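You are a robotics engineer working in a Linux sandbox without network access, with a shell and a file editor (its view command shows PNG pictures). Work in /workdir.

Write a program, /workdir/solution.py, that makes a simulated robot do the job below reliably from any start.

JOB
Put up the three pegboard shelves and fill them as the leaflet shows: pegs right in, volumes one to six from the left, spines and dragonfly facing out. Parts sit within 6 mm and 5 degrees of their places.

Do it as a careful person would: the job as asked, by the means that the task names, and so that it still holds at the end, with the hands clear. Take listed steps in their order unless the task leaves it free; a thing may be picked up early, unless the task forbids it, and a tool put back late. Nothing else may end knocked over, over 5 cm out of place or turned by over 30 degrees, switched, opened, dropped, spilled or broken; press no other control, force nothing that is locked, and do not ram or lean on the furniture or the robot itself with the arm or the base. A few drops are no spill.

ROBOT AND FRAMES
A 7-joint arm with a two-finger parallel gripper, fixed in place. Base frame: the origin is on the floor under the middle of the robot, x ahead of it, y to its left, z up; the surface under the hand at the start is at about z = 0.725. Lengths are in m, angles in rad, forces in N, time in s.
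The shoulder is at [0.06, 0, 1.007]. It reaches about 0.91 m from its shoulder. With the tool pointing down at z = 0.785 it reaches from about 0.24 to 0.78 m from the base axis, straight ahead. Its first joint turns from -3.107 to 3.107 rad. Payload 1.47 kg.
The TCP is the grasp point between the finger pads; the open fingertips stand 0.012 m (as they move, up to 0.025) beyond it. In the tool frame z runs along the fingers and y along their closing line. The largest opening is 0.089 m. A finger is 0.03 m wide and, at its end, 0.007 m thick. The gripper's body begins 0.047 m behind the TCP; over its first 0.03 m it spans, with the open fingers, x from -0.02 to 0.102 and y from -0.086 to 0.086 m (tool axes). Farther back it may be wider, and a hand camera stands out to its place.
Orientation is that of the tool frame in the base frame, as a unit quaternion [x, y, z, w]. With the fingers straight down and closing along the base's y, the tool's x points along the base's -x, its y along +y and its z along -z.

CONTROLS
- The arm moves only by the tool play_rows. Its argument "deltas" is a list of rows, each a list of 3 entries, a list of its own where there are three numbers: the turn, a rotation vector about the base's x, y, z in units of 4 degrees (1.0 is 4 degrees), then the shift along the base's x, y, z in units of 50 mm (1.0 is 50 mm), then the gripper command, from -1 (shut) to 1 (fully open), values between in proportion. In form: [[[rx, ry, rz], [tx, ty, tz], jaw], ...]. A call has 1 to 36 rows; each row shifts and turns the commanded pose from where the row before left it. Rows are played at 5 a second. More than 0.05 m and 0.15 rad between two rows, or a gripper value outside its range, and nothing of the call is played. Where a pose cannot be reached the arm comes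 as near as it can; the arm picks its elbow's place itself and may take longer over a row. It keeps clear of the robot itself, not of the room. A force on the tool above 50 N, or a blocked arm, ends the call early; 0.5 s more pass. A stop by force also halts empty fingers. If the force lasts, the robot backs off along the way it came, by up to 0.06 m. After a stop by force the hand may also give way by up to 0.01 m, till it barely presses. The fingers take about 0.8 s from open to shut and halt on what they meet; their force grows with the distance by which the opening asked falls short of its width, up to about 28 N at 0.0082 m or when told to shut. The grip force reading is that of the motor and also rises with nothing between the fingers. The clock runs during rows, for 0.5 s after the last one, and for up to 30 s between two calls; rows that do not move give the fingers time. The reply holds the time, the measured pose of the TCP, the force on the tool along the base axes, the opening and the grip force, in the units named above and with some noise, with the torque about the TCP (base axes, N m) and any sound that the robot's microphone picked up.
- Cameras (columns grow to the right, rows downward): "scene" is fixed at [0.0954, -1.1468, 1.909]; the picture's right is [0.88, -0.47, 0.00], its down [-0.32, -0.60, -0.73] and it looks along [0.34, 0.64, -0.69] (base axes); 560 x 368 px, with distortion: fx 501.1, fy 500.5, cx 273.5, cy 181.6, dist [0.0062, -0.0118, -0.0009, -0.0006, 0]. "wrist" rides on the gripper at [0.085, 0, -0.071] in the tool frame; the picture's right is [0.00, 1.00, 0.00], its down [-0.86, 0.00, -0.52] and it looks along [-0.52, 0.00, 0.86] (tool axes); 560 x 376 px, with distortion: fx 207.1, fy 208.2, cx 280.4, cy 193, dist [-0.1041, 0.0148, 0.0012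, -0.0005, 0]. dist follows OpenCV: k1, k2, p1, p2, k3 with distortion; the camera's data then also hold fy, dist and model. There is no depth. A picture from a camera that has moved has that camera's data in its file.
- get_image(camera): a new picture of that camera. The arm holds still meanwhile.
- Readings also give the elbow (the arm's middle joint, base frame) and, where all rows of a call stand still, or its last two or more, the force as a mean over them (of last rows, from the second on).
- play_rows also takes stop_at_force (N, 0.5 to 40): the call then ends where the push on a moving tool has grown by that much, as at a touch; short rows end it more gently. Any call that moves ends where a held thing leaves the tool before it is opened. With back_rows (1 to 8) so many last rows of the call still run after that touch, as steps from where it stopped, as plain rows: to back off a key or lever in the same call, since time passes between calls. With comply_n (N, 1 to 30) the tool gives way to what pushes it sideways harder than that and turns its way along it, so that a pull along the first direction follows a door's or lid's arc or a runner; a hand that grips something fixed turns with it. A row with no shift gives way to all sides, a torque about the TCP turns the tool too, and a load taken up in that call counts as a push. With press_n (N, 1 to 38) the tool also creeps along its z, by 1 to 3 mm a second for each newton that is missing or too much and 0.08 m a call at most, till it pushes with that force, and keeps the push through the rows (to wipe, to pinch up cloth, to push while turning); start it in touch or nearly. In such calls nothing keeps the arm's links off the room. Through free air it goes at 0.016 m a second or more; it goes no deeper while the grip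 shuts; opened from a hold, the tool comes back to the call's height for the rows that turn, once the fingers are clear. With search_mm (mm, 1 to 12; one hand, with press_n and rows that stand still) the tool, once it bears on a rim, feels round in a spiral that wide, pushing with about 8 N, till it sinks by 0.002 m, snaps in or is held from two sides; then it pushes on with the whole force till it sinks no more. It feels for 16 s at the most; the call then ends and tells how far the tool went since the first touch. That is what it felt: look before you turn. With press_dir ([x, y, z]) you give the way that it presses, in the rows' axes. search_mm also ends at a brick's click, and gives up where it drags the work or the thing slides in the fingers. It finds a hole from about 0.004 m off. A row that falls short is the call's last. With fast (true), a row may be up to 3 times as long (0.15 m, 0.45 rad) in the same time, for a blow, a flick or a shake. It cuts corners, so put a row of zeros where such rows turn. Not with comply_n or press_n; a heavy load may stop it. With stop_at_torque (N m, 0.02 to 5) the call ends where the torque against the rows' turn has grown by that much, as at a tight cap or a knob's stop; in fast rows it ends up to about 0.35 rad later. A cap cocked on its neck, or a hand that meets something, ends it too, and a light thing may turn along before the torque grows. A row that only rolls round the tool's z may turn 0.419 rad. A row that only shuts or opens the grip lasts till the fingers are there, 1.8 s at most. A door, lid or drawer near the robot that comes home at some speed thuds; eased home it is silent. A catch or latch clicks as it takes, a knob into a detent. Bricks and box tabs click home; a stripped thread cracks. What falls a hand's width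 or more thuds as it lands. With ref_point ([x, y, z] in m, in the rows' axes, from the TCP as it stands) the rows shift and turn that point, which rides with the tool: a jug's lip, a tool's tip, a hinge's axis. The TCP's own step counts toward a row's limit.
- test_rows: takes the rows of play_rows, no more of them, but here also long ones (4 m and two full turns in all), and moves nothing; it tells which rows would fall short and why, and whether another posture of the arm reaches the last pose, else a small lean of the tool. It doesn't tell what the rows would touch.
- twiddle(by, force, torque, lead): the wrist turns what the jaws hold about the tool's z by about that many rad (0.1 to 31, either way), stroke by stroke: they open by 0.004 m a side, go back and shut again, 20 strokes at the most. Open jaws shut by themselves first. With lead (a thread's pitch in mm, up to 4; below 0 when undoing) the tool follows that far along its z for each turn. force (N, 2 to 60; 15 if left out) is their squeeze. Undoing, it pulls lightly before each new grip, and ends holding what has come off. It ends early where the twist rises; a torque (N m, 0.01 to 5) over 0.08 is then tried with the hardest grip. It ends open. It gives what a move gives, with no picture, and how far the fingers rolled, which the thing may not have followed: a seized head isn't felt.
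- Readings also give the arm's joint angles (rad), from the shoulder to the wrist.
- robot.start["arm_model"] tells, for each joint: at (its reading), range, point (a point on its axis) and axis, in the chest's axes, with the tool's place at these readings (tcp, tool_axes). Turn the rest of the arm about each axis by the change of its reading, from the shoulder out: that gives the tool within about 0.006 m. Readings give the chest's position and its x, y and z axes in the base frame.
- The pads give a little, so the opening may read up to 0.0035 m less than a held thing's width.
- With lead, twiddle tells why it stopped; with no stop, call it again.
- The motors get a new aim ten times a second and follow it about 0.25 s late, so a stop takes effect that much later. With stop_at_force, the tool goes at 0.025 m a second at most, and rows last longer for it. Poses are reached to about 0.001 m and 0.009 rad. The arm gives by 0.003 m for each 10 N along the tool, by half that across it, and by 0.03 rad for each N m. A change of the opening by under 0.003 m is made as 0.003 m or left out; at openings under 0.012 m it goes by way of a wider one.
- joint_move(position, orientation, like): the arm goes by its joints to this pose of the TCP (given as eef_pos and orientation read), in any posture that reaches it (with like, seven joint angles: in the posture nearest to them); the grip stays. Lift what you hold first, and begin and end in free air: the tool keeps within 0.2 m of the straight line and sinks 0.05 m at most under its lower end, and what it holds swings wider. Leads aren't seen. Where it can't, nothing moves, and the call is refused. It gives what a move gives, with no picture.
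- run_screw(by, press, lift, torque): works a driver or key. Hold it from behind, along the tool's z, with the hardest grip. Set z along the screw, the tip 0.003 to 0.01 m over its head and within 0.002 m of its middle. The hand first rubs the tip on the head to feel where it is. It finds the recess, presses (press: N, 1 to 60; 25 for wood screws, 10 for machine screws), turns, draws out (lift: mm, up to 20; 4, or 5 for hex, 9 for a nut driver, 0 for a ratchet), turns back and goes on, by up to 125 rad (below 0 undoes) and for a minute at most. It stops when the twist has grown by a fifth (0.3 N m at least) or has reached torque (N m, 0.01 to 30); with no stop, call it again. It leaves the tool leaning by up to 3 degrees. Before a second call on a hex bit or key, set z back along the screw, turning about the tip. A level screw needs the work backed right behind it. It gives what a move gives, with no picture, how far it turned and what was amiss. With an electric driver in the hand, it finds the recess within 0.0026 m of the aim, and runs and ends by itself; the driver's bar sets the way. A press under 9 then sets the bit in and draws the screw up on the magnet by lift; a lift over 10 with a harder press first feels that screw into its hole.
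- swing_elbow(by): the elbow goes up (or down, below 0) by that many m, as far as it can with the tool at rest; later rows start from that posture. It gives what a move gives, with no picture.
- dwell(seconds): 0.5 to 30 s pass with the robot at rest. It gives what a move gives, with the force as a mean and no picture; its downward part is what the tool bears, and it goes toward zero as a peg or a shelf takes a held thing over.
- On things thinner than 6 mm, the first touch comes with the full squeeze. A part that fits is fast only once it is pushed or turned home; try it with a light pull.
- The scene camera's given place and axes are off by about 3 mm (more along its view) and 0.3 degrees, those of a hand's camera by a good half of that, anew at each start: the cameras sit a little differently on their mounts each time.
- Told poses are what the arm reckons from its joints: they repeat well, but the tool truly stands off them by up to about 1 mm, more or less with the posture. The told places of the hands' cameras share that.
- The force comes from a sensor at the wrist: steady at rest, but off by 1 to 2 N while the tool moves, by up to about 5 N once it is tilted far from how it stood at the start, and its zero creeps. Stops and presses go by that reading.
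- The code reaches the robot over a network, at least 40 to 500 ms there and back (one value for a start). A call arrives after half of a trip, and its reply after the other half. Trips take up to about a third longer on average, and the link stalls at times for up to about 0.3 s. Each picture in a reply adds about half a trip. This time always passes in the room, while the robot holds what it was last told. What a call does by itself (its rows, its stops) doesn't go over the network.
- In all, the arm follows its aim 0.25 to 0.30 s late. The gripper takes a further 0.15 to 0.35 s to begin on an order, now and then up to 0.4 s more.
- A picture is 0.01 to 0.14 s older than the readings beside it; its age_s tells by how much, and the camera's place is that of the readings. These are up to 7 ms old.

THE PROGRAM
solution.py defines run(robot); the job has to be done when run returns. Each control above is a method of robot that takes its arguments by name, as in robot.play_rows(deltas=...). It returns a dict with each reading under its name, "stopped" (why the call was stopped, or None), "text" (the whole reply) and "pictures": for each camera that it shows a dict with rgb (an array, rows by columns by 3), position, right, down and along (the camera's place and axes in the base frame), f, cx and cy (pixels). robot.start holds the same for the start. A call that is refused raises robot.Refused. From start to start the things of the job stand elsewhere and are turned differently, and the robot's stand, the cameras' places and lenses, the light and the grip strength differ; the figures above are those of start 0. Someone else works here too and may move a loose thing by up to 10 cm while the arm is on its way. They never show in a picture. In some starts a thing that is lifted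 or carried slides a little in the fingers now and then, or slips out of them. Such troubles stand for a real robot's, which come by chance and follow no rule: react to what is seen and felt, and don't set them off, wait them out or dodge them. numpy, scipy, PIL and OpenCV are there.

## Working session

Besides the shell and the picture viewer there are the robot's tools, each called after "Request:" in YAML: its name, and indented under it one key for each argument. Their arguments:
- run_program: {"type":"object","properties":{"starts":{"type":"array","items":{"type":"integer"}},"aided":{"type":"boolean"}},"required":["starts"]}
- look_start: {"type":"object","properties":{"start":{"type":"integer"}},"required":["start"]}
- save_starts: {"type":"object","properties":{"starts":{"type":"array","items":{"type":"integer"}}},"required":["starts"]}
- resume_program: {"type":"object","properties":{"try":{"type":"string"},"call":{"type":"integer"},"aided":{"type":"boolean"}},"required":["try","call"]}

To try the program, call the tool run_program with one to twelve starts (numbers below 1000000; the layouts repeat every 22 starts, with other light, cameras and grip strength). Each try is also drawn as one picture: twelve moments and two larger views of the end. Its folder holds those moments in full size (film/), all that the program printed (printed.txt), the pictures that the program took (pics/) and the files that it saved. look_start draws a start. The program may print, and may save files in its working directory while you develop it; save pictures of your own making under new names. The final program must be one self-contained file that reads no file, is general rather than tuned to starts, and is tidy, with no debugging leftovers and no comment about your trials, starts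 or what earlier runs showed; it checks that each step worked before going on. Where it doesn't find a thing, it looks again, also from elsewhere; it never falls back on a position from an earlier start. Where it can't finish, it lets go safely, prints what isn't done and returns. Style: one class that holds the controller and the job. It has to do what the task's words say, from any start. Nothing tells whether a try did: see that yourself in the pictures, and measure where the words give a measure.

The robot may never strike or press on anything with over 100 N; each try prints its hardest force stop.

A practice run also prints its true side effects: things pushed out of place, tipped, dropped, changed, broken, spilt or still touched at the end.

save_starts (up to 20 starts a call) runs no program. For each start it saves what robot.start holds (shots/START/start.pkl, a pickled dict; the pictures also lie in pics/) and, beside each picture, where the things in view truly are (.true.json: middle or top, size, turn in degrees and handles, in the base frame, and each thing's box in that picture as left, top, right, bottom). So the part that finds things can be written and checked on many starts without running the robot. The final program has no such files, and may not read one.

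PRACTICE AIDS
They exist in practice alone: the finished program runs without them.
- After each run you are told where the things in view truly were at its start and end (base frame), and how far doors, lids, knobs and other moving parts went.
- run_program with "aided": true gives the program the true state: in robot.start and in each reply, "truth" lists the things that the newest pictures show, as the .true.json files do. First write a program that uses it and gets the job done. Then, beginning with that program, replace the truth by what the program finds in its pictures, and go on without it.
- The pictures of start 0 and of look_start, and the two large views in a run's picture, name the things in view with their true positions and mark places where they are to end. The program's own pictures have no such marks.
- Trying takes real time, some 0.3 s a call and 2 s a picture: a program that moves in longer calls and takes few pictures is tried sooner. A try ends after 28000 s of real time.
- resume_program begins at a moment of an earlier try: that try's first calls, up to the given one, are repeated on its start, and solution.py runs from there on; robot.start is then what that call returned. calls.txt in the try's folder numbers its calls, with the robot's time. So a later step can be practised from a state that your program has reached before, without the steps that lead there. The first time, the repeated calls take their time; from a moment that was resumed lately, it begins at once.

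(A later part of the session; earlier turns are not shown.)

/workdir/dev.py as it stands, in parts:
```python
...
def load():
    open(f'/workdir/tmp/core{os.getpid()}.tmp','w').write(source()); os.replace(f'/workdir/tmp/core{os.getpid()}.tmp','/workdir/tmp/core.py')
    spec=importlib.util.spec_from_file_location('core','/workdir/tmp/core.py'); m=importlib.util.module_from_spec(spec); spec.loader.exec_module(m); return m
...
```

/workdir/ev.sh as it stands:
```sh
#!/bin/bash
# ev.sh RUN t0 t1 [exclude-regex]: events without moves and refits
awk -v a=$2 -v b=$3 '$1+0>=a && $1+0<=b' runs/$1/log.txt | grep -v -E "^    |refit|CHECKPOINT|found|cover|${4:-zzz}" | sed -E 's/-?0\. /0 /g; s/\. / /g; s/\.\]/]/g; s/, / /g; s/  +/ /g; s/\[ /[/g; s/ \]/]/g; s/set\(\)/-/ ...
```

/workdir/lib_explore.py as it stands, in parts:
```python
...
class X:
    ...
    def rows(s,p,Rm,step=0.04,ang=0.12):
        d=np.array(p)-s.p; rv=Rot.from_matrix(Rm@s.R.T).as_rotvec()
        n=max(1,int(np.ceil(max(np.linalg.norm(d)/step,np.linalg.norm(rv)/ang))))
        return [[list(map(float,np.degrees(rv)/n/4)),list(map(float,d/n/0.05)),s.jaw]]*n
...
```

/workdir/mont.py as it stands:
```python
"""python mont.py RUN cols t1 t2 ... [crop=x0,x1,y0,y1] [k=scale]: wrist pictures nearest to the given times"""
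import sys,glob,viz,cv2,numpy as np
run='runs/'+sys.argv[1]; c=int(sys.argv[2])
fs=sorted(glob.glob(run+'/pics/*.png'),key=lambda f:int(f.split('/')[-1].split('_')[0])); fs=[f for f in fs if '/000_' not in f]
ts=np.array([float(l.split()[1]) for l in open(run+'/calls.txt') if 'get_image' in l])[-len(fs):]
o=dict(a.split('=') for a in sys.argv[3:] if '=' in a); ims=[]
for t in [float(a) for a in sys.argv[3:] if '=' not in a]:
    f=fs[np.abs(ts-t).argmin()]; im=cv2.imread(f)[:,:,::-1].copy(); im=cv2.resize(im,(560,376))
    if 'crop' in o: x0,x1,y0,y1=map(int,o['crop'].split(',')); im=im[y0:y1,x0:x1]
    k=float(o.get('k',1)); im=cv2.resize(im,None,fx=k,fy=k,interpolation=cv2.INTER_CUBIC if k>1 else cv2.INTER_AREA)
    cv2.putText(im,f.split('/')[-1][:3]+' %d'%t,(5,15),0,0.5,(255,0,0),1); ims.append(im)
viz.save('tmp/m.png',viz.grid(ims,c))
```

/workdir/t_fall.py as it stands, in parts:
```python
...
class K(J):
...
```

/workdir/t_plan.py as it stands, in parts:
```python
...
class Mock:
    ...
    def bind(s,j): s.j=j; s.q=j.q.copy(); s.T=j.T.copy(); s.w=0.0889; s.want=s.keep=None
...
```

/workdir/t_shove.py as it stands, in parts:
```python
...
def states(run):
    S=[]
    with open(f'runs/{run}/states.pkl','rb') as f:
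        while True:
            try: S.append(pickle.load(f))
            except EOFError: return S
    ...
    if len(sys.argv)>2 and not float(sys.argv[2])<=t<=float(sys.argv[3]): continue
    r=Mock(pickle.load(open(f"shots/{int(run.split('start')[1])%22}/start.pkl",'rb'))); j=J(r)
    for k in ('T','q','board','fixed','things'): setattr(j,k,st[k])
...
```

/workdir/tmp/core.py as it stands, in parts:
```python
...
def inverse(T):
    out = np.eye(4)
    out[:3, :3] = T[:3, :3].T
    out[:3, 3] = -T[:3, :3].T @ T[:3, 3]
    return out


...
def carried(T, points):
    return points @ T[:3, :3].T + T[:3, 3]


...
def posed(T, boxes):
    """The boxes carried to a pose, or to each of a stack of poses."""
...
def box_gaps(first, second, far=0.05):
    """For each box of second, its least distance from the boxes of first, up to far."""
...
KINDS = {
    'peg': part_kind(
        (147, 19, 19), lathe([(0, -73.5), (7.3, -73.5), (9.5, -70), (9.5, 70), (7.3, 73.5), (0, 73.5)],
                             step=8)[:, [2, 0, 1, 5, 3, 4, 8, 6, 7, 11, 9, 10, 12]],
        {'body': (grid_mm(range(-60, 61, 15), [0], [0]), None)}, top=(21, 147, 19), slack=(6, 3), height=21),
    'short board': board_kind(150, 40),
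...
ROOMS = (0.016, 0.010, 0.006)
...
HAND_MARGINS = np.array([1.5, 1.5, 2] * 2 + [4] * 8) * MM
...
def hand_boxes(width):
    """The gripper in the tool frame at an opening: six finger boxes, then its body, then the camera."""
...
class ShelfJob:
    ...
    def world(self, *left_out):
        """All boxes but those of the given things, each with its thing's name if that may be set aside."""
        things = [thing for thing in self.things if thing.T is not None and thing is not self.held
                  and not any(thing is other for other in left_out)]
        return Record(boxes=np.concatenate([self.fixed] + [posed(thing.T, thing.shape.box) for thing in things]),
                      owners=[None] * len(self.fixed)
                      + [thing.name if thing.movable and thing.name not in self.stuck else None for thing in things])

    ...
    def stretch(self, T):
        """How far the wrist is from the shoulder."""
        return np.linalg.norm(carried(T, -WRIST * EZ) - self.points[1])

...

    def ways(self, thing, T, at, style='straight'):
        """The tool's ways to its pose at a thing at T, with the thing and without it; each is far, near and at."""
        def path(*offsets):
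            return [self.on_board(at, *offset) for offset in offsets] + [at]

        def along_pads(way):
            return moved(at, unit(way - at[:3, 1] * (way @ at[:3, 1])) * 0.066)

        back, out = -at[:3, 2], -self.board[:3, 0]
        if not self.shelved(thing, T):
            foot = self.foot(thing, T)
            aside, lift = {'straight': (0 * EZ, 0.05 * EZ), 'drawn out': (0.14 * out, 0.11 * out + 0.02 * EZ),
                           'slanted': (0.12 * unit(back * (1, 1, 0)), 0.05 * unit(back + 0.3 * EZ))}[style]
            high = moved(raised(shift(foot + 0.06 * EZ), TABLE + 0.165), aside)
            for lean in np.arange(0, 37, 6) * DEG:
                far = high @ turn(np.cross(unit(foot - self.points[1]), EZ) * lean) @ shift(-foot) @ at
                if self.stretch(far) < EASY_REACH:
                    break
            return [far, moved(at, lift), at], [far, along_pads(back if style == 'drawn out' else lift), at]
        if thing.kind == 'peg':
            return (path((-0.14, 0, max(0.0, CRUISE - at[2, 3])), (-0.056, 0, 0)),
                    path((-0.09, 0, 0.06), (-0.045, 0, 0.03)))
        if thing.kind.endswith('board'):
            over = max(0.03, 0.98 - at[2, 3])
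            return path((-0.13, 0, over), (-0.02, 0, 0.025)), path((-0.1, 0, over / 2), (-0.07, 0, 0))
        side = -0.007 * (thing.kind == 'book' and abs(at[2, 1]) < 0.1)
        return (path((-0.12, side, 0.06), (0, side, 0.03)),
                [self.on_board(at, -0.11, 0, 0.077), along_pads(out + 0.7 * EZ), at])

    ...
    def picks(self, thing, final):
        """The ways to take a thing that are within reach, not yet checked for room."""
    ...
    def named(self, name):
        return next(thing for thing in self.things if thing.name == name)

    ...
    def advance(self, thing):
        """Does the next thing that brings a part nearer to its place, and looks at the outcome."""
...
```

```bash
cd /workdir && ./ev.sh 030_start113 0 6400 'route|grip |learn|sighted|peck|peg|sideways|INSPECT|released|pushed|HELD|SLID|no way to take|None$|TROUBLE the .* is not where|SEEK|AUDIT' 130 | sed -E "s/'straight' //; s/\[0.0 0.0 0.0\] //; s/\[0.0 0.0 1.0\] //" | awk '{k=$2 $3 $4; c[k]++; if (c[k]<=4) print}' | head -75
```

```text
76.6 plan volume 3 (- 3.0 [0.347 -0.539] 'aside' 0.016 [-0.0 0.0 29.0] [0.0 0.0 -1.0])
157.5 plan plant (- 4.1 [0.467 -0.509] 'aside' [0.0 0.0 140.0] 0.016 [-0.0 0.0 5.0] [-0.0 0.0 -1.0])
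221.4 plan left bookend (- 4.0 [0.287 -0.659] 'aside' 0.016 [0.0 -4.0 5.0] [0.0 -0.0 -1.0])
256.6 TROUBLE the left bookend slipped out of the fingers
577.4 FOUND left bookend [0.338 -0.83 0.749] up [-0.03 1 0.05] 0.39 [1 1 0 0 0]  small [94.4 1063.1 16.5] yaw 40 tilt 0
740.3 plan volume 5 (- 4.7 [0.287 -0.629] 'aside' 0.016 [-0.0 0.0 29.0] [0.0 0.0 -1.0])
934.7 plan long board (- 8.1 [0.346 0.031] 'aside' [-1.0 0.0 0.0] 0.016 [-29.0 -2.0 -0.0] [0.0 -0.26 -0.9
1130.5 plan long board (- 5.1 [0.763 -0.099] '' 0.016 [-23.0 0.0 0.0] [0.0 0.0 -1.0])
1210.0 plan left board ({'volume 1'} 15.5 [0.762 0.141] '' 0.016 [-37.0 0.0 0.0] [0.5 0.0 -
1210.0 plan volume 1 (- 5.7 [0.587 -0.539] 'aside' 0.016 [-2.0 0.0 51.0] [0.26 -0.01 -0.97]
1267.3 plan left board (- 6.7 [0.762 0.141] '' 0.016 [-37.0 0.0 0.0] [0.5 0.0 -0.87])
1338.0 plan right board (- 2.9 [0.763 -0.339] '' 0.016 [-23.0 0.0 0.0] [0.0 -0.0 -1.0])
1365.8 refused [-1.28 0.46 0.64 1.85 1.37 1.1 1.3] [0.637 -0.235 1.023]
1406.3 plan left bookend ({'volume 5'} 34.5 [0.376 -0.269] 'aside' [0.0 1.0 0.0] 0.016 [-0.0 8.0 -18.0] [
1406.3 plan volume 5 (- 5.2 [0.407 -0.689] 'aside' 0.016 [-10.0 0.0 36.0] [0.09 -0.24 -0.97
1472.2 plan left bookend (- 16.1 [0.317 -0.749] 'aside' [0.0 1.0 0.0] 0.016 [-0.0 8.0 -18.0] [0.35 -0.66 
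1529.5 REMEASURE left bookend [0 14 -2 -6 -3 -3] up [0.01 0.99 0.12] 0.22  small [115.3 967.7 21.6] yaw -36 tilt 0
1575.9 FOUND left bookend [0.315 -0.739 0.739] up [0 -0.96 -0.27] 0.56 [1 1 0 0 1]  small [116.9 972.2 26] yaw -39 tilt 0
1575.9 loose left bookend drag (- np.float64(1.3))
1614.3 REMEASURE left bookend [24 2 0 0 0 -1] up [0 -0.96 -0.27] 0.49  small [130.9 971.9 26] yaw -38 tilt 0
1614.3 loose left bookend drag (- np.float64(1.2))
1658.0 REMEASURE left bookend [20 1 0 0 0 -1] up [0 -0.96 -0.27] 0.48  small [147.7 972.3 26] yaw -37 tilt 0
1658.0 loose left bookend drag (- np.float64(1.1))
1699.5 REMEASURE left bookend [19 0 0 0 0 -0] up [0 -0.96 -0.27] 0.48  small [165.5 972.6 26] yaw -36 tilt 0
1699.5 loose left bookend drag (- np.float64(1.4))
1797.2 FOUND left bookend [0.267 -0.74 0.739] up [0 -0.96 -0.27] 0.52 [1 1 0 0 1]  small [165.4 972.6 26] yaw -37 tilt 0
1893.6 FOUND left bookend [0.267 -0.74 0.739] up [0 -0.96 -0.27] 0.52 [1 1 0 0 1]  small [165.4 972.6 26] yaw -37 tilt 0
2032.6 refused [-1.64 1.11 -0.03 1.09 1.26 1.06 -2.03] [0.162 -0.739 0.792]
3041.9 plan volume 1 (- 1.4 [0.763 -0.041] '' 0.016 [-40.0 0.0 34.0] [0.35 -0.36 -0.87])
3107.4 plan volume 2 ({'volume 6'} 19.9 [0.729 -0.064] '' [0.0 0.0 12.0] 0.016 [-40.0 0.0 34.0] [0.49 0.0
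3107.4 plan volume 6 (- 5.6 [0.287 -0.629] 'aside' 0.016 [-0.0 0.0 51.0] [0.0 0.0 -1.0])
3147.3 TROUBLE the volume 6 slipped out of the fingers
3194.7 FOUND volume 6 [0.458 -0.248 0.747] up [-0.04 0.99 -0.14] 0.48 [0.9 1 0 0 0]  brown [-1.6 -1.1 0.4] yaw 17 tilt 98
3194.7 plan volume 2 (- 9.5 [0.729 -0.064] '' [0.0 0.0 12.0] 0.016 [-40.0 0.0 34.0] [0.49 0.07 -0.87])
3230.8 TROUBLE the volume 2 slipped out of the fingers
3236.7 refused [0.88 -0.97 0.03 2.39 1.34 -1.46 -1.53] [0.283 -0.103 1.399]
3236.7 refused [0.82 -1.18 -0.05 2.52 0.37 -0.42 -0.32] [0.273 0.103 1.514]
3292.3 FOUND volume 2 [0.618 0.255 0.79] up [0 0 1] 0.62 [1 1 0 0 1]  green [-0.8 -2.1 0] yaw 0 tilt 0
3292.3 plan volume 2 ({'volume 4'} 15.7 [0.729 -0.064] '' 0.016 [-40.0 0.0 34.0] [0.5 0.06 
3292.3 plan volume 4 (- 5.5 [0.287 -0.629] 'aside' 0.016 [-0.0 0.0 29.0] [0.0 0.0 -1.0])
3386.1 REMEASURE volume 4 [2 0 0 0 0 0] up [0 0 1] 0.38  cream [-1.7 -0.8 0] yaw 0 tilt 0
3666.7 FOUND volume 4 [0.458 -0.248 0.746] up [-0.04 -0.99 0.16] 0.5 [0.9 1 0 0 0]  brown [-1.5 -0.8 0.7] yaw 17 tilt 98
3666.7 plan volume 2 (- 5.3 [0.729 -0.064] '' 0.016 [-40.0 0.0 34.0] [0.5 0.06 -0.87])
3755.8 plan volume 3 (- 5.6 [0.729 -0.087] '' 0.016 [-40.0 0.0 34.0] [0.24 -0.44 -0.87])
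3795.3 TROUBLE the volume 3 slipped out of the fingers
3843.8 FOUND volume 3 [0.65 -0.021 0.747] up [-0.14 -0.99 -0.02] 0.56 [0.9 1 0 0 0]  red p [-1.3 -1 -0.2] yaw 13 tilt 92
3843.8 loose volume 3 drag (- np.float64(0.9))
3887.1 REMEASURE volume 3 [-11 10 -1 30 -3 167] up [0.21 -0.98 0] 0.13  red p [8.1 36 0.7] yaw -9 tilt 88
3987.6 FOUND volume 3 [0.651 -0.045 0.747] up [-0.21 -0.98 0.04] 0.56 [0.9 1 0 0 0]  red p [-0.6 -1.4 0] yaw -11 tilt 88
3987.6 loose volume 3 drag (- np.float64(0.9))
4035.7 REMEASURE volume 3 [-17 20 -1 21 178 7] up [0.21 0.98 0.03] 0.25  red p [12.1 54.2 1.4] yaw -10 tilt 88
4089.0 FOUND volume 3 [0.651 -0.045 0.747] up [-0.21 -0.98 0.04] 0.53 [0.9 1 0 0 0]  red p [-0.9 -1.2 0.3] yaw -11 tilt 88
4089.0 loose volume 3 drag (- np.float64(0.9))
4136.8 REMEASURE volume 3 [-16 20 -1 21 178 7] up [0.21 0.98 0.03] 0.25  red p [11.9 54.3 1.7] yaw -10 tilt 88
4191.3 FOUND volume 3 [0.651 -0.045 0.747] up [-0.21 -0.98 0.04] 0.54 [0.9 1 0 0 0]  red p [-1.3 -1.1 0.4] yaw -11 tilt 88
4191.3 loose volume 3 drag (- np.float64(0.9))
4239.5 REMEASURE volume 3 [-16 21 -1 22 178 6] up [0.21 0.98 0.03] 0.25  red p [11.9 54.4 1.4] yaw -10 tilt 88
5310.8 loose volume 4 drag ({'volume 6'} np.float64(0.6))
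5367.2 loose volume 4 drag ({'volume 6'} np.float64(0.5))
5419.7 loose volume 4 drag ({'volume 6'} np.float64(0.5))
5472.5 loose volume 4 drag ({'volume 6'} np.float64(0.5))
5578.0 plan volume 5 (- 1.4 [0.763 -0.133] '' 0.016 [-40.0 0.0 34.0] [0.22 -0.45 -0.87])
5642.3 loose volume 6 drag ({'volume 4'} np.float64(0.5))
5694.4 loose volume 6 drag ({'volume 4'} np.float64(0.6))
5749.2 loose volume 6 drag ({'volume 4'} np.float64(0.6))
5802.4 loose volume 6 drag ({'volume 4'} np.float64(0.6))
5907.9 plan right bookend (- 15.7 [0.743 -0.219] '' [0.0 0.0 26.0] 'slanted' [-0.0 -0.0 1.0] 0.039 [17.0 -1.0 4.0] [0.82 0.1 -0.56
6055.7 plan plant (- 0.5 [0.763 -0.339] '' [0.0 0.0 40.0] 0.016 [-7.0 0.0 0.0] [0.8 -0.16 -0.57])
6113.5 plan plant (- 0.4 [0.763 -0.339] '' 0.016 [-7.0 0.0 0.0] [0.84 0.0 -0.54])
6162.1 plan frame (- 3.3 [0.778 0.172] '' 0.016 [-5.0 0.0 2.0] [-0.09 0.78 -0.62])
6221.8 plan vase (- 3.3 [0.757 0.101] '' 0.016 [-4.0 0.0 46.0] [0.77 0.0 -0.64])
```

```bash
cd /workdir
python - <<'E'
import json
t=json.load(open('/workdir/shots/0/pics/000_scene.true.json'))['things']
for x in t[9:11]+t[15:]: print(x)
E
cat > m2.py <<'E'
import sys,subprocess,cv2,numpy as np
ims=[]
for a in sys.argv[2:]:
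    r,t=a.split(':'); subprocess.run(['python','mont.py',r.replace('_','_start'),'1',t]); ims.append(cv2.imread('tmp/m.png'))
c=int(sys.argv[1]); ims+=[ims[0]*0]*(-len(ims)%c)
cv2.imwrite('tmp/m.png',np.vstack([np.hstack(ims[k:k+c]) for k in range(0,len(ims),c)]))
E
timeout 200 python m2.py 3 030_113:3833 030_113:3980 030_113:1570 030_105:1205 030_105:1460 030_108:602
```

```text
{'name': 'blue pocket volume', 'centre': [0.635, 0.259, 0.79], 'size': [0.022, 0.09, 0.13], 'yaw': -91.0, 'tilt': 0, 'foot_top_z': [0.725, 0.855], 'box': [207, 106, 233, 128]}
{'name': 'green pocket volume', 'centre': [0.75, 0.36, 0.79], 'size': [0.022, 0.09, 0.13], 'yaw': -71.0, 'tilt': 0, 'foot_top_z': [0.725, 0.855], 'box': [226, 83, 248, 122]}
{'name': 'small black bookend', 'centre': [0.467, 0.432, 0.765], 'size': [0.04, 0.048, 0.08], 'yaw': -43.0, 'tilt': 0, 'foot_top_z': [0.725, 0.805], 'box': [154, 107, 171, 132]}
```

View /workdir/tmp/m.png

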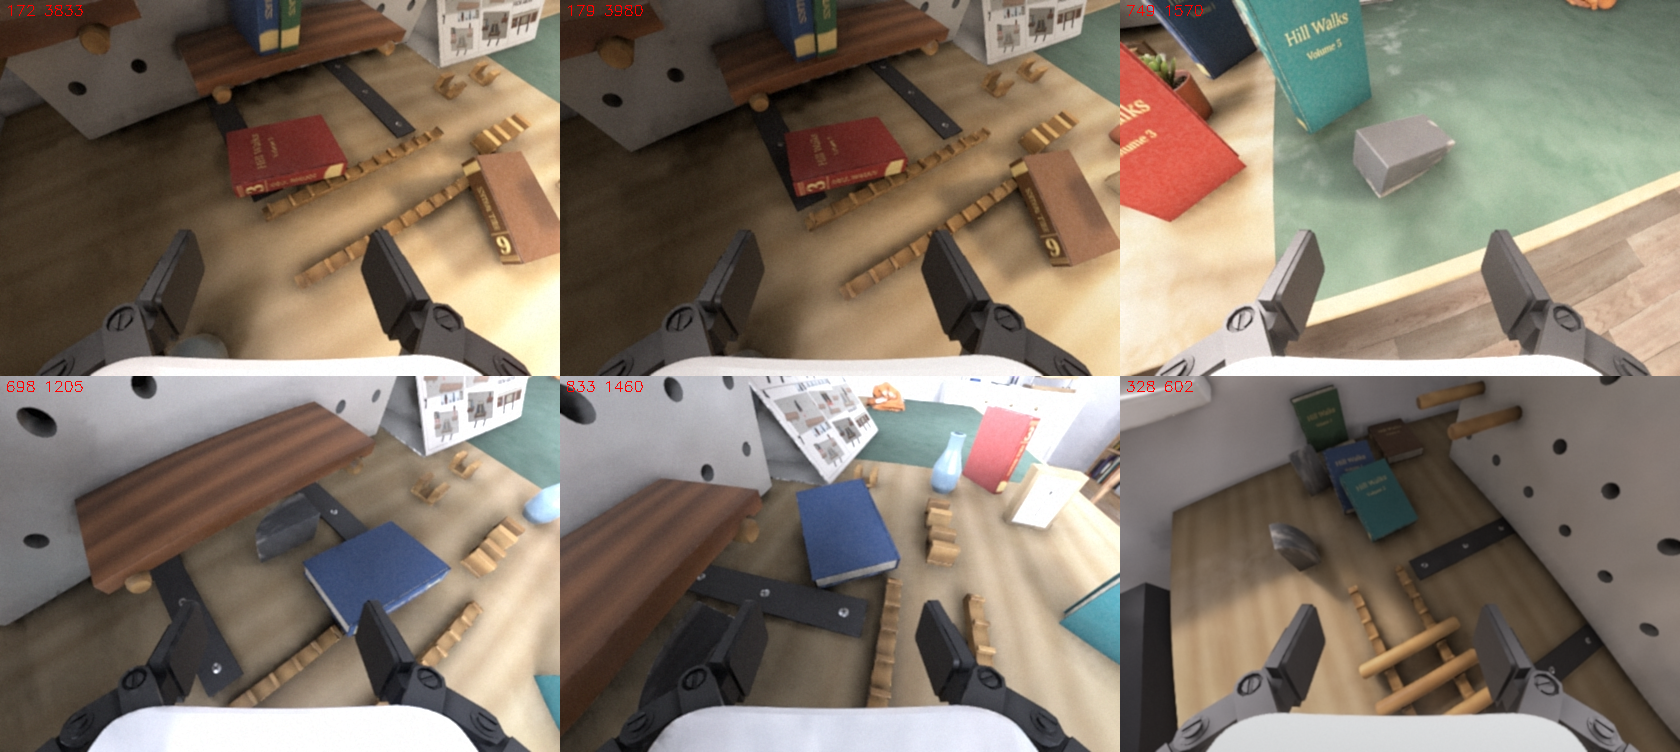

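```bash
cd /workdir && cat t_plan.py | head -90
```

```text
from dev import *
import time,traceback
from scipy.spatial.transform import Rotation
np.set_printoptions(suppress=True,linewidth=200)
L=pickle.load(open('tmp/layouts.pkl','rb'))
class Mock:
    class Refused(Exception): pass
    def __init__(s,start): s.start=start; s.t=0; s.calls=0
    def bind(s,j): s.j=j; s.q=j.q.copy(); s.T=j.T.copy(); s.w=0.0889; s.want=s.keep=None
    def reply(s):
        s.calls+=1
        if s.calls>2500: raise SystemExit('FAILED endless')
        return {'time_s':round(s.t,1),'eef_pos':s.T[:3,3].round(4).tolist(),'orientation':Rotation.from_matrix(s.T[:3,:3]).as_quat().tolist(),'joint angles':s.q.round(3).tolist(),'wrist_force':[0,0,0],'gripper_width':s.w,'gripper_force':0,'stopped':None,'text':''}
    def play_rows(s,deltas,**o):
        for r,t,jaw in deltas:
            s.T=C.twisted(s.T,np.r_[np.array(t)*.05,np.array(r)*4*C.DEG])
            q,ok=s.j.solve(s.T,s.q[None],6); s.q=q[0]
            if not ok[0]: print('   !! row fell short',s.T[:3,3].round(3))
            s.w=.0889*(jaw+1)/2
            if jaw>-1: s.keep=None
            if jaw==-1 and (s.want or s.keep): s.w=s.want or s.keep
            s.t+=.2
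        s.t+=.7
        return s.reply()
    def joint_move(s,position,like,orientation):
        s.q=np.array(like); s.T=s.j.tool_of(s.q)[0]; s.t+=3
        return s.reply()
class J(C.ShelfJob):
    verbose=False
    def look(s): return None
    def truly(s,*a): return ''
    def checkpoint(s,l): pass
    def confirm(s,*a): return True
    def refit(s,thing,views,*a,**k): return Record(T=thing.T,score=1,count=200)
    def remeasure(s,thing): pass
    def learn_grip(s): s.held_edges=None; s.robot.want=None; s.robot.keep=s.width
    def look_from(s,*a):
        s.look=lambda:True
        return super().look_from(*a)
    def feel(s,goal,force,step):
        s.move(goal); return force not in (8,7,13)
    def lower(s,at): s.move(at); return True
    def lay_board(s,at): s.move(at); return True
    def seat_peg(s,at): s.move(at); return True
    def swing(s,q):
        if s.held: print('!!jointmove',s.held.name)
        return super().swing(q)
    def pick_up(s,thing,plan):
        s.robot.want=plan.pick.hold.width; super().pick_up(thing,plan)
    def log(s,*w):
        if w[0] in('plan','TROUBLE','free long board','loose','route') or s.verbose and w[0] not in('play',): print(round(s.robot.t),round(time.process_time()-s.t0),*w)
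    def survey(s):
        l=s.layout; s.board=B=l['board']
        B[2,3]=.725; s.things=[s.new_thing(*x) for x in C.LEAFLET]
        for t in s.things: t.T=l['things'][t.name]; t.movable=t.kind not in('peg','long board','short board')
        s.fixed=np.concatenate([C.posed(B,C.TABLE_TOP),C.OWN_BASE,C.posed(B,C.FURNITURE)]+[C.posed(t.T,C.HOLDERS[t.kind]) for t in s.things if not t.movable])
        for t in s.things:
            if t.kind=='short board' and t.T[1,2]>0: t.T=t.T@C.turn(C.EX*np.pi)
        s.things=[t for t in s.things if t.T is not None]
def make(n):
    r=Mock(pickle.load(open(f'shots/{n}/start.pkl','rb'))); j=J(r); r.bind(j); j.layout=L[n]; j.t0=time.process_time(); return j
if __name__=='__main__':
  for n in sys.argv[1:]:
    J.verbose=n.endswith('v'); n=int(n.rstrip('v'))
    j=make(n); print('== layout',n)
    try: j.work(); print('OK' if all(t.placed for t in j.things) else 'FAILED',round(j.robot.t),j.robot.calls)
    except RuntimeError as e: print('FAILED',e,[f.name for f in traceback.extract_tb(e.__traceback__)])
```

```bash
cd /workdir && cat > t_state.py <<'E'
"""load(run, time) -> mock job at the checkpoint nearest that time"""
from t_fall import *
import collections,functools
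@functools.lru_cache(None)
def states(run):
    S=[]
    with open(f'runs/{run}/states.pkl','rb') as f:
        while True:
            try: S.append(pickle.load(f))
            except EOFError: return S
def load(a):
    run,t=a.split(':'); run=run.replace('_','_start')
    t,label,st=min(states(run),key=lambda s:abs(s[0]-float(t))); st=copy.deepcopy(st)
    r=Mock(pickle.load(open(f"shots/{int(run.split('start')[1])%22}/start.pkl",'rb'))); j=K(r)
    for k in ('T','q','board','fixed','things'): setattr(j,k,st[k])
    r.bind(j); j.t0=time.process_time()
    for th in j.things:
        th.shape=C.KINDS[th.kind]; th.setbacks=0
    th=j.named(label.replace('loose ','').replace('sought ',''))
    print('==',a,label,(C.carried(C.inverse(j.board),th.T[:3,3])*1000).round(),th.T[2,:3].round(2))
    return j,th
if __name__=='__main__':
  for a in sys.argv[1:]:
    j,th=load(a)
    try:
        for k in range(7):
            if not th.placed: j.advance(th)
        print('OK' if th.placed else 'FAILED',round(j.robot.t),round(time.process_time()-j.t0))
    except RuntimeError as e: print('FAILED',e,round(time.process_time()-j.t0))
E
cat > t_why.py <<'E'
from t_state import *
for a in sys.argv[1:]:
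    j,th=load(a); w=j.world(th); rows=[]
    for p in j.picks(th,False):
        at=th.T@p.entry
        hand=C.hand_boxes(min(p.width+C.ROOMS[-1],C.OPENING)); hand[:,3,:3]+=C.HAND_MARGINS[:,None]
        G=np.array([C.box_gaps(C.posed(at,hand[k:k+1]),w.boxes) for k in range(len(hand))])
        G[:,[k for k,o in enumerate(w.owners) if o]]=1
        h,b=np.unravel_index(G.argmin(),G.shape)
        rows.append((round(G.min()*1000,1),h,b,at[:3,2].round(2),round(p.width*1000),round(p.cost,1),round(j.stretch(at),2),(p.hold.T[:3,3]*1000).round(),(C.carried(C.inverse(j.board),w.boxes[b,:3,3])*1000).round()))
    rows.sort(key=lambda r:-r[0]); print(len(rows))
    for r in rows[:8]: print(*r)
E
timeout 300 python t_why.py 030_113:3843 030_113:3987 030_105:1467 030_105:1214 030_113:1575 2>&1 | cut -c1-150
```

```text
== 030_113:3843 sought volume 3 [-166.   78.   22.] [-0.14 -0.99 -0.02]
531
-6.7 0 0 [ 0.13  0.85 -0.51] 31 4.8 0.64 [  0.   0. -76.] [-110. -350.  -62.]
-7.0 0 0 [ 0.09  0.75 -0.65] 37 5.0 0.63 [  0.   0. -76.] [-110. -350.  -62.]
-9.6 0 0 [ 0.13  0.85 -0.51] 35 2.4 0.64 [  0.   0. -70.] [-110. -350.  -62.]
-9.6 3 0 [ 0.13  0.85 -0.51] 35 2.4 0.64 [  0.   0. -70.] [-110. -350.  -62.]
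-10.1 1 12 [ 0.65 -0.17 -0.74] 48 2.1 0.4 [-43.   0.  25.] [-225.  108.    9.]
-10.1 4 12 [ 0.65 -0.17 -0.74] 48 2.1 0.4 [-43.   0.  25.] [-225.  108.    9.]
-10.1 1 12 [ 0.65 -0.17 -0.74] 37 6.0 0.39 [-56.   0.  25.] [-225.  108.    9.]
-10.1 4 12 [ 0.65 -0.17 -0.74] 37 6.0 0.39 [-56.   0.  25.] [-225.  108.    9.]
== 030_113:3987 sought volume 3 [-165.   54.   22.] [-0.21 -0.98  0.04]
535
-6.7 1 14 [ 0.61 -0.1  -0.79] 37 6.0 0.39 [-56.   0.  25.] [-226.   62.    9.]
-6.7 4 14 [ 0.61 -0.1  -0.79] 37 6.0 0.39 [-56.   0.  25.] [-226.   62.    9.]
-7.4 0 5 [ 0.61 -0.1  -0.79] 42 3.6 0.4 [-50.   0.  25.] [-103.  115.    4.]
-7.4 3 5 [ 0.61 -0.1  -0.79] 42 3.6 0.4 [-50.   0.  25.] [-103.  115.    4.]
-7.5 0 5 [ 0.73 -0.14 -0.67] 35 3.4 0.36 [-50.   0.  25.] [-103.  115.    4.]
-7.5 3 5 [ 0.73 -0.14 -0.67] 35 3.4 0.36 [-50.   0.  25.] [-103.  115.    4.]
-7.5 1 14 [ 0.73 -0.14 -0.67] 31 5.8 0.36 [-56.   0.  25.] [-226.   62.    9.]
-7.5 4 14 [ 0.73 -0.14 -0.67] 31 5.8 0.36 [-56.   0.  25.] [-226.   62.    9.]
== 030_105:1467 sought volume 1 [-156. -210.   28.] [-0.11  0.97  0.21]
404
-7.4 7 27 [ 0.68  0.2  -0.71] 48 1.1 0.54 [-43.   0.   0.] [-275. -280.   17.]
-7.4 7 27 [ 0.68  0.2  -0.71] 48 1.1 0.54 [-43.   0.   0.] [-275. -280.   17.]
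-7.5 7 27 [ 0.68  0.2  -0.71] 37 5.0 0.54 [-56.   0.   0.] [-275. -280.   17.]
-7.5 7 27 [ 0.68  0.2  -0.71] 37 5.0 0.54 [-56.   0.   0.] [-275. -280.   17.]
-8.2 0 24 [ 0.68  0.2  -0.71] 37 6.0 0.56 [-56.   0.  25.] [-170. -330.   17.]
-8.2 3 24 [ 0.68  0.2  -0.71] 37 6.0 0.56 [-56.   0.  25.] [-170. -330.   17.]
-8.3 7 27 [ 0.68  0.2  -0.71] 42 2.6 0.54 [-50.   0.   0.] [-275. -280.   17.]
-8.3 7 27 [ 0.68  0.2  -0.71] 42 2.6 0.54 [-50.   0.   0.] [-275. -280.   17.]
== 030_105:1214 sought left bookend [-93. -28.  24.] [1. 0. 0.]
558
-20.9 6 35 [ 0. -0. -1.] 39 1.9 0.68 [ 18.  -1. -14.] [-53.  -0.  95.]
-20.9 6 35 [ 0.  0. -1.] 51 4.6 0.68 [ 18.  -1. -14.] [-53.  -0.  95.]
-20.9 6 35 [ 0. -0. -1.] 51 4.6 0.68 [ 18.  -1. -14.] [-53.  -0.  95.]
-20.9 6 35 [ 0.  0. -1.] 62 6.1 0.68 [ 18.  -1. -14.] [-53.  -0.  95.]
-20.9 6 35 [ 0. -0. -1.] 62 6.1 0.68 [ 18.  -1. -14.] [-53.  -0.  95.]
-20.9 6 35 [ 0. -0. -1.] 39 1.9 0.68 [ 18.  -1. -14.] [-53.  -0.  95.]
-20.9 6 35 [ 0.  0. -1.] 51 4.6 0.68 [ 18.  -1. -14.] [-53.  -0.  95.]
-20.9 6 35 [ 0. -0. -1.] 51 4.6 0.68 [ 18.  -1. -14.] [-53.  -0.  95.]
== 030_113:1575 sought left bookend [-502. -640.   14.] [-0.   -0.96 -0.27]
84
13.9 3 0 [ 0.08 -0.23 -0.97] 48 1.2 0.7 [ -0. -21. -19.] [-110. -350.  -62.]
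13.9 0 0 [ 0.08 -0.23 -0.97] 48 1.2 0.7 [ -0. -21. -19.] [-110. -350.  -62.]
13.9 3 0 [ 0.08 -0.23 -0.97] 48 2.1 0.72 [ -0. -26.  -0.] [-110. -350.  -62.]
13.9 0 0 [ 0.08 -0.23 -0.97] 48 2.1 0.72 [ -0. -26.  -0.] [-110. -350.  -62.]
13.3 3 0 [ 0.16 -0.46 -0.87] 48 1.4 0.63 [ -0. -21. -21.] [-110. -350.  -62.]
13.3 0 0 [ 0.16 -0.46 -0.87] 48 1.4 0.63 [ -0. -21. -21.] [-110. -350.  -62.]
13.3 3 0 [ 0.16 -0.46 -0.87] 48 2.3 0.65 [ -0. -27.  -3.] [-110. -350.  -62.]
13.3 0 0 [ 0.16 -0.46 -0.87] 48 2.3 0.65 [ -0. -27.  -3.] [-110. -350.  -62.]
```

```bash
cd /workdir && ./ev.sh 030_start0 1100 3200 'route|grip |learn|sighted|peck|peg|sideways|INSPECT|released|pushed|HELD|SLID|no way to take|None$|SEEK' 150 | sed -E "s/'straight' //; s/\[0.0 0.0 0.0\] //; s/\[0.0 0.0 1.0\] //" | head -60; grep -n "above 50\|50 N" runs/030_start0/log.txt | cut -c1-250 | head -3
```

```text
1149.1 plan volume 1 (- 2.8 [0.763 0.059] '' 0.016 [-40.0 0.0 34.0] [0.24 -0.44 -0.87])
1185.7 TROUBLE dropped volume 1
1190.8 AUDIT blue  [0.537 -0.009 0.748] -180.0 90 nearest volume 4 [-32 -322 -42] 
1211.3 refused [0.27 -1.34 0.21 3.11 2.93 -0.36 -2.66] [0.31 0.034 0.95]
1211.3 refused [0.05 -1.35 -0.01 3.1 -3.01 -0.35 2.99] [0.31 0.034 0.95]
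1239.4 FOUND volume 1 [0.54 -0.01 0.747] up [-0.28 0.96 -0.01] 0.51 [0.9 1 0 0 0]  blue [-2.8 0.5 0.9] yaw 0 tilt 90
1239.4 plan volume 1 (- 14.3 [0.348 -0.53] 'aside' [0.0 0.0 -40.0] 0.036 [-50.0 0.0 25.0] [0.56 0.01 -0.83])
1308.8 AUDIT blue  [0.349 -0.523 0.79] 164.0 0 nearest volume 1 [1 8 0] 
1320.4 REMEASURE volume 1 [4 6 0 0 0 1] up [0 0 1] 0.53  blue [-3.2 1.2 0] yaw -1 tilt 0
1320.4 plan volume 1 (- 1.9 [0.763 0.059] '' 0.016 [-40.0 0.0 34.0] [-0.13 -0.48 -0.87])
1371.9 plan volume 2 (- 4.7 [0.73 0.036] '' 0.016 [-37.0 0.0 34.0] [0.2 -0.23 -0.95])
1411.5 TROUBLE dropped volume 2
1413.8 AUDIT green  [0.53 0.017 0.754] -164.0 90 nearest volume 1 [-236 -41 -139] 
1455.0 FOUND volume 2 [0.533 0.017 0.753] up [0.02 -1 0.01] 0.53 [0.9 1 0 0 0]  green [-2.9 0.2 0.6] yaw -41 tilt 90
1455.0 loose volume 2 shove (- np.float64(3.2))
1493.1 REMEASURE volume 2 [2 -2 0 0 0 -0] up [0 -1 -0] 0.6  green [-3 0.9 0] yaw 18 tilt 90
1493.1 loose volume 2 drag (- np.float64(1.0))
1551.9 AUDIT green  [0.315 -0.097 0.736] -83.0 90 nearest volume 2 [2 16 -0] 
1551.9 REMEASURE volume 2 [4 15 0 0 0 -25] up [0 -1 -0] 0.66  green [-1.6 1 0] yaw -6 tilt 90
1551.9 loose volume 2 drag (- np.float64(1.2))
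1608.8 REMEASURE volume 2 [3 -2 0 0 0 -15] up [0 -1 0] 0.45  green [-1.2 -0.8 0] yaw 10 tilt 90
1608.8 plan volume 2 (- 7.8 [0.498 -0.5] 'aside' 0.016 [-35.0 0.0 67.0] [0.62 0.78 0.0])
1675.7 REMEASURE volume 2 [2 -2 0 0 0 0] up [0 0 1] 0.62  green [-2.3 0.9 0] yaw 0 tilt 0
1675.7 plan volume 2 (- 5.1 [0.73 0.036] '' 0.016 [-40.0 0.0 34.0] [0.33 -0.38 -0.87])
1752.7 plan volume 3 (- 5.6 [0.73 0.012] '' 0.016 [-40.0 0.0 34.0] [0.17 -0.47 -0.87])
1793.1 TROUBLE dropped volume 3
1798.8 AUDIT red  [0.533 -0.039 0.754] -75.0 90 nearest volume 2 [-231 -74 -139] 
1836.7 FOUND volume 3 [0.535 -0.039 0.753] up [0 1 0.03] 0.51 [0.9 1 0 0 0]  red p [-1.7 0 1] yaw 28 tilt 90
1836.7 loose volume 3 shove (- np.float64(3.1))
1868.2 REMEASURE volume 3 [5 -1 -2 0 0 -1] up [0 1 -0] 0.63  red p [-2.4 0.1 0] yaw 34 tilt 90
1868.2 loose volume 3 drag (- np.float64(0.6))
1914.7 AUDIT red  [0.337 -0.13 0.736] -53.0 90 nearest volume 3 [-7 -8 -0] 
1921.3 REMEASURE volume 3 [-5 -7 0 0 0 16] up [0 1 -0] 0.55  red p [-1 -0.9 0] yaw 16 tilt 90
1921.3 loose volume 3 drag (- np.float64(1.0))
1971.6 AUDIT red  [0.263 -0.239 0.736] -26.0 90 nearest volume 3 [-4 -26 -0] 
1979.9 REMEASURE volume 3 [-1 -25 0 0 0 25] up [0 1 -0] 0.47  red p [-2.9 -1.9 0] yaw 0 tilt 90
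1979.9 loose volume 3 drag (- np.float64(1.0))
2030.4 AUDIT red  [0.238 -0.275 0.736] -43.0 90 nearest volume 3 [5 -15 -0] 
2037.5 REMEASURE volume 3 [7 -17 -4 0 -4 -157] up [-0.04 1 -0.02] 0.19  red p [-1.9 1.9 4.5] yaw 16 tilt 90
2037.5 TROUBLE the volume 3 is not where it was left
2415.6 FOUND volume 3 [0.627 0.414 0.79] up [0 0 1] 0.47 [1 0.71 0 0 1]  brown [-1.7 -2.4 0] yaw 0 tilt 0
2415.6 plan volume 3 ({'volume 6'} 19.7 [0.73 0.012] '' [0.0 0.0 12.0] 0.02 [-40.0 0.0 34.0] [0.5 0.03 -0.87])
2415.6 plan volume 3 ({'volume 6'} 14.8 [0.438 -0.44] 'aside' 0.016 [-0.0 0.0 51.0] [0.0 0.0 -1.0])
2415.6 loose volume 3 drag ({'volume 6'} np.float64(1.2))
2467.9 plan volume 3 ({'volume 6'} 19.4 [0.73 0.012] '' [0.0 0.0 12.0] 0.02 [-40.0 0.0 34.0] [0.5 0.03 -0.87])
2467.9 plan volume 3 ({'volume 6'} 14.2 [0.438 -0.44] 'aside' 0.016 [-0.0 0.0 51.0] [0.0 0.0 -1.0])
2467.9 loose volume 3 drag ({'volume 6'} np.float64(1.1))
2517.8 plan volume 3 ({'volume 6'} 19.5 [0.73 0.012] '' [0.0 0.0 12.0] 0.02 [-40.0 0.0 34.0] [0.5 0.03 -0.87])
2517.8 plan volume 3 ({'volume 6'} 14.2 [0.438 -0.44] 'aside' 0.016 [-0.0 0.0 51.0] [0.0 0.0 -1.0])
2517.8 loose volume 3 drag ({'volume 6'} np.float64(1.1))
2568.1 plan volume 3 ({'volume 6'} 19.4 [0.73 0.012] '' [0.0 0.0 12.0] 0.02 [-40.0 0.0 34.0] [0.5 0.03 -0.87])
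2568.1 plan volume 3 ({'volume 6'} 14.2 [0.438 -0.44] 'aside' 0.016 [-0.0 0.0 51.0] [0.0 0.0 -1.0])
2568.1 loose volume 3 drag ({'volume 6'} np.float64(1.1))
2617.9 plan volume 4 (- 4.1 [0.73 -0.011] '' 0.016 [-37.0 0.0 34.0] [0.3 -0.07 -0.95])
2655.3 TROUBLE dropped volume 4
2660.3 AUDIT cream  [0.566 -0.109 0.754] 73.0 90 nearest volume 2 [-198 -144 -139] 
2674.1 refused [-0.04 -0.99 -0.49 3.12 -2.83 0.06 2.37] [0.355 -0.037 0.912]
2679.9 refused [0.09 -1.26 0.19 3.11 2.71 -0.3 -2.45] [0.323 -0.034 0.95]
2679.9 refused [-0.06 -1.25 0.01 3.08 3.01 -0.28 -2.99] [0.323 -0.034 0.95]
2714.5 FOUND volume 4 [0.567 -0.108 0.754] up [0.01 1 0.02] 0.58 [0.9 1 0 0 0]  cream [-1.5 -0.6 0.1] yaw -36 tilt 90
354:    521.0 play 9 {'stop_at_force': 12} [0.6752, 0.1224, 0.8112] [0.953, 0.888, -0.801, 2.224, -0.077, -0.689, 0.745] F [-0.3, 0.7, -0.8] w 0.0 21.7 stopped in row 8: the force on the tool passed its limit at 50 N (the readings are from after the 
```

```bash
cd /workdir && awk '$1+0>=1979 && $1+0<=2060' runs/030_start0/log.txt | sed -E 's/\[[-0-9., ]{32,}\]//' | cut -c1-170 | grep -v refit | head -40;  awk '$1+0>=512 && $1+0<=528' runs/030_start0/log.txt | sed -E 's/\[[-0-9., ]{32,}\]//' | cut -c1-260 | head -12; timeout 100 python mont.py 030_start0 3 2030 2034 2037 2045 2050 2056
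```

```text
    1979.9 swing like  off 0.02 [0.152, -0.2362, 0.7967] [-1.806, 0.705, -0.253, 2.414, -2.159, -1.171, -0.073] F [1.7, 0.5, -0.3] w 0.0886 0.1 
1979.9 REMEASURE volume 3 [ -1. -25.  -0.  -0.   0.  25.] up [ 0.  1. -0.] 0.47 truth red p [-2.9 -1.9 -0. ] yaw 0 tilt 90
1979.9 plan volume 3 None
1979.9 route 3.9 [[-0.551, -0.237], [-0.589, -0.26], [-0.589, -0.26]] plan_take set()
1979.9 loose volume 3 drag (set(), np.float64(1.0))
1979.9 CHECKPOINT loose volume 3
    1983.0 play 1 {} [0.1519, -0.2361, 0.7966]  F [1.7, 0.4, -0.3] w 0.0458 0.1 
    1985.9 swing like  off 0.01 [-0.0244, -0.5593, 1.0356] [-0.904, -0.147, -0.836, 2.258, -1.581, 0.255, -0.302] F [-1.8, -1.4, 0.3] w 0.0458 0.1 
    1988.9 swing like  off 0.05 [0.2651, -0.2382, 0.9183] [0.312, -0.963, -1.007, 2.576, -0.794, 1.323, 0.126] F [0.2, -0.4, -0.4] w 0.0458 0.1 
    1995.6 play 26 {'stop_at_force': 13} [0.266, -0.2372, 0.7885]  F [0.1, -0.6, -0.1] w 0.0458 0.1 
    1998.5 play 18 {'stop_at_force': 5} [0.2661, -0.2373, 0.771]  F [0.3, -0.8, -0.1] w 0.0458 0.0 stopped in row 12: the force on the tool changed by as much as was aske
    2006.4 play 36 {'press_n': 5, 'press_dir': [0, 0, -1]} [0.2638, -0.2476, 0.7709]  F [-0.4, -3.5, 5.7] w 0.0469 1.6 
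    2015.0 play 36 {'press_n': 5, 'press_dir': [0, 0, -1]} [0.2526, -0.2543, 0.7707]  F [0.8, -1.1, 4.7] w 0.0455 0.2 
    2020.6 play 24 {'press_n': 5, 'press_dir': [0, 0, -1]} [0.2334, -0.2602, 0.7708]  F [0.6, -1.7, 2.5] w 0.0458 0.9 
    2021.8 play 3 {} [0.2331, -0.259, 0.7903]  F [0.2, -0.4, -0.4] w 0.0455 0.1 
    2023.5 play 5 {} [0.2334, -0.2584, 0.9199]  F [-0.1, -0.5, -0.5] w 0.0455 0.0 
    2024.9 play 1 {} [0.2339, -0.2585, 0.9195]  F [0.3, -0.5, -0.3] w 0.0889 0.1 
    2028.0 swing like  off 0.01 [0.4157, 0.0457, 0.9183] [0.651, -0.791, -0.651, 3.005, 1.133, 0.091, 0.518] F [1.9, 0.5, 0.0] w 0.0889 0.1 
    2030.4 swing like  off 0.01 [0.2499, -0.1429, 0.7963] [0.476, 0.627, -0.012, 2.672, 2.086, -0.923, 0.159] F [-1.4, -1.5, -0.3] w 0.0889 0.0 
2030.4 AUDIT red pocket volume [0.238, -0.275, 0.736] -43.0 90 nearest volume 3 [  5. -15.  -0.] 
    2034.3 swing like  off 0.04 [0.4795, -0.1253, 0.9747] [-0.78, -0.141, 0.368, 2.991, -0.232, -0.922, 0.368] F [0.9, 0.1, -0.5] w 0.0889 0.0 
    2037.5 swing like  off 0.05 [0.1153, -0.2639, 0.7962] [-2.101, 0.702, -0.079, 2.353, -2.215, -1.105, 0.047] F [1.2, 0.7, -0.5] w 0.0889 0.0 
2037.5 REMEASURE volume 3  up [-0.04  1.   -0.02] 0.19 truth red p [-1.9  1.9  4.5] yaw 16 tilt 90
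2037.5 TROUBLE the volume 3 is not where it was left
    2039.4 play 3 {} [0.1158, -0.2631, 0.8363]  F [0.9, 0.6, -0.7] w 0.0889 0.0 
2039.4 SEEK volume 3 [ 0.233 -0.26   0.736]
    2043.1 swing like  off 0.01 [0.4615, -0.4568, 1.0362] [-0.784, 0.433, -0.059, 2.354, 0.035, -1.225, -0.166] F [-0.9, -0.7, 0.5] w 0.0889 0.1 
    2046.5 swing like  off 0.02 [0.3464, -0.0624, 0.9297] [0.48, 0.295, 0.012, 2.318, 2.311, -1.285, -0.463] F [-1.5, -1.8, -0.5] w 0.0889 0.2 
    2048.9 play 8 {} [0.3416, -0.1513, 0.9919]  F [-0.8, -1.0, -0.5] w 0.0889 0.1 
    2051.3 play 8 {} [0.2753, -0.2119, 1.0027]  F [-0.2, -0.3, -0.7] w 0.0889 0.0 
    2055.3 swing like  off 0.06 [0.2132, -0.4539, 1.3677] [-0.161, -0.429, -0.569, 2.29, 0.717, -1.068, -1.203] F [-1.2, -1.9, 0.6] w 0.0889 0.1 
    2057.9 swing like  off 0.02 [0.4117, -0.3263, 1.3702] [-0.534, -0.173, -0.574, 2.176, -0.89, -1.15, -0.079] F [1.1, 0.0, 0.9] w 0.0889 0.1 
    513.3 swing like  off 0.05 [0.5683, 0.1215, 0.8906] [1.445, 0.525, -1.145, 2.662, 0.017, -0.663, 0.569] F [0.5, 0.8, -1.5] w 0.0 22.5 
    519.0 play 25 {'stop_at_force': 13} [0.6617, 0.122, 0.8112]  F [0.7, 1.1, -1.5] w 0.0 22.4 
    521.0 play 9 {'stop_at_force': 12} [0.6752, 0.1224, 0.8112]  F [-0.3, 0.7, -0.8] w 0.0 21.7 stopped in row 8: the force on the tool passed its limit at 50 N (the readings are from after the stop); the commanded pose is now the measured one
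521.0 pushed peg 3 [-0.7  0.6  0.6 -0.1  0.  -0.1]
    521.8 play 1 {} [0.66, 0.1221, 0.8109]  F [0.9, 1.0, -1.0] w 0.0 22.9 
    523.5 play 5 {} [0.5688, 0.1215, 0.8899]  F [0.9, 0.7, -1.2] w 0.0 22.5 
523.5 plan peg 4 (set(), 4.9, [0.779, -0.119], '', [0.0, 0.0, 180.0], 'straight', [0.0, 0.0, 1.0], 0.016, [-17.0, 0.0, 13.0], [0.74, -0.0, -0.67])
523.5 CHECKPOINT peg 4
    526.5 swing like  off 0.15 [0.535, -0.0383, 0.9128] [0.435, -0.077, -0.62, 2.78, -0.267, -0.415, 0.094] F [1.0, 0.7, -1.0] w 0.0 22.8 
    528.0 play 1 {} [0.5348, -0.0382, 0.9129]  F [0.8, 1.0, -1.0] w 0.0347 0.1 
528.0 refit peg 4 1 0.011 [-0.1 -1.4  0.   0.   0.   1.5] 0.41 56 truth oak p [-1.7  1.5  0. ] yaw -1 tilt 90
528.0 refit peg 4 1 0.002 [ 0.   0.   0.   0.   0.  -0.1] 0.4 56 truth oak p [-1.7  1.4  0. ] yaw -1 tilt 90
```

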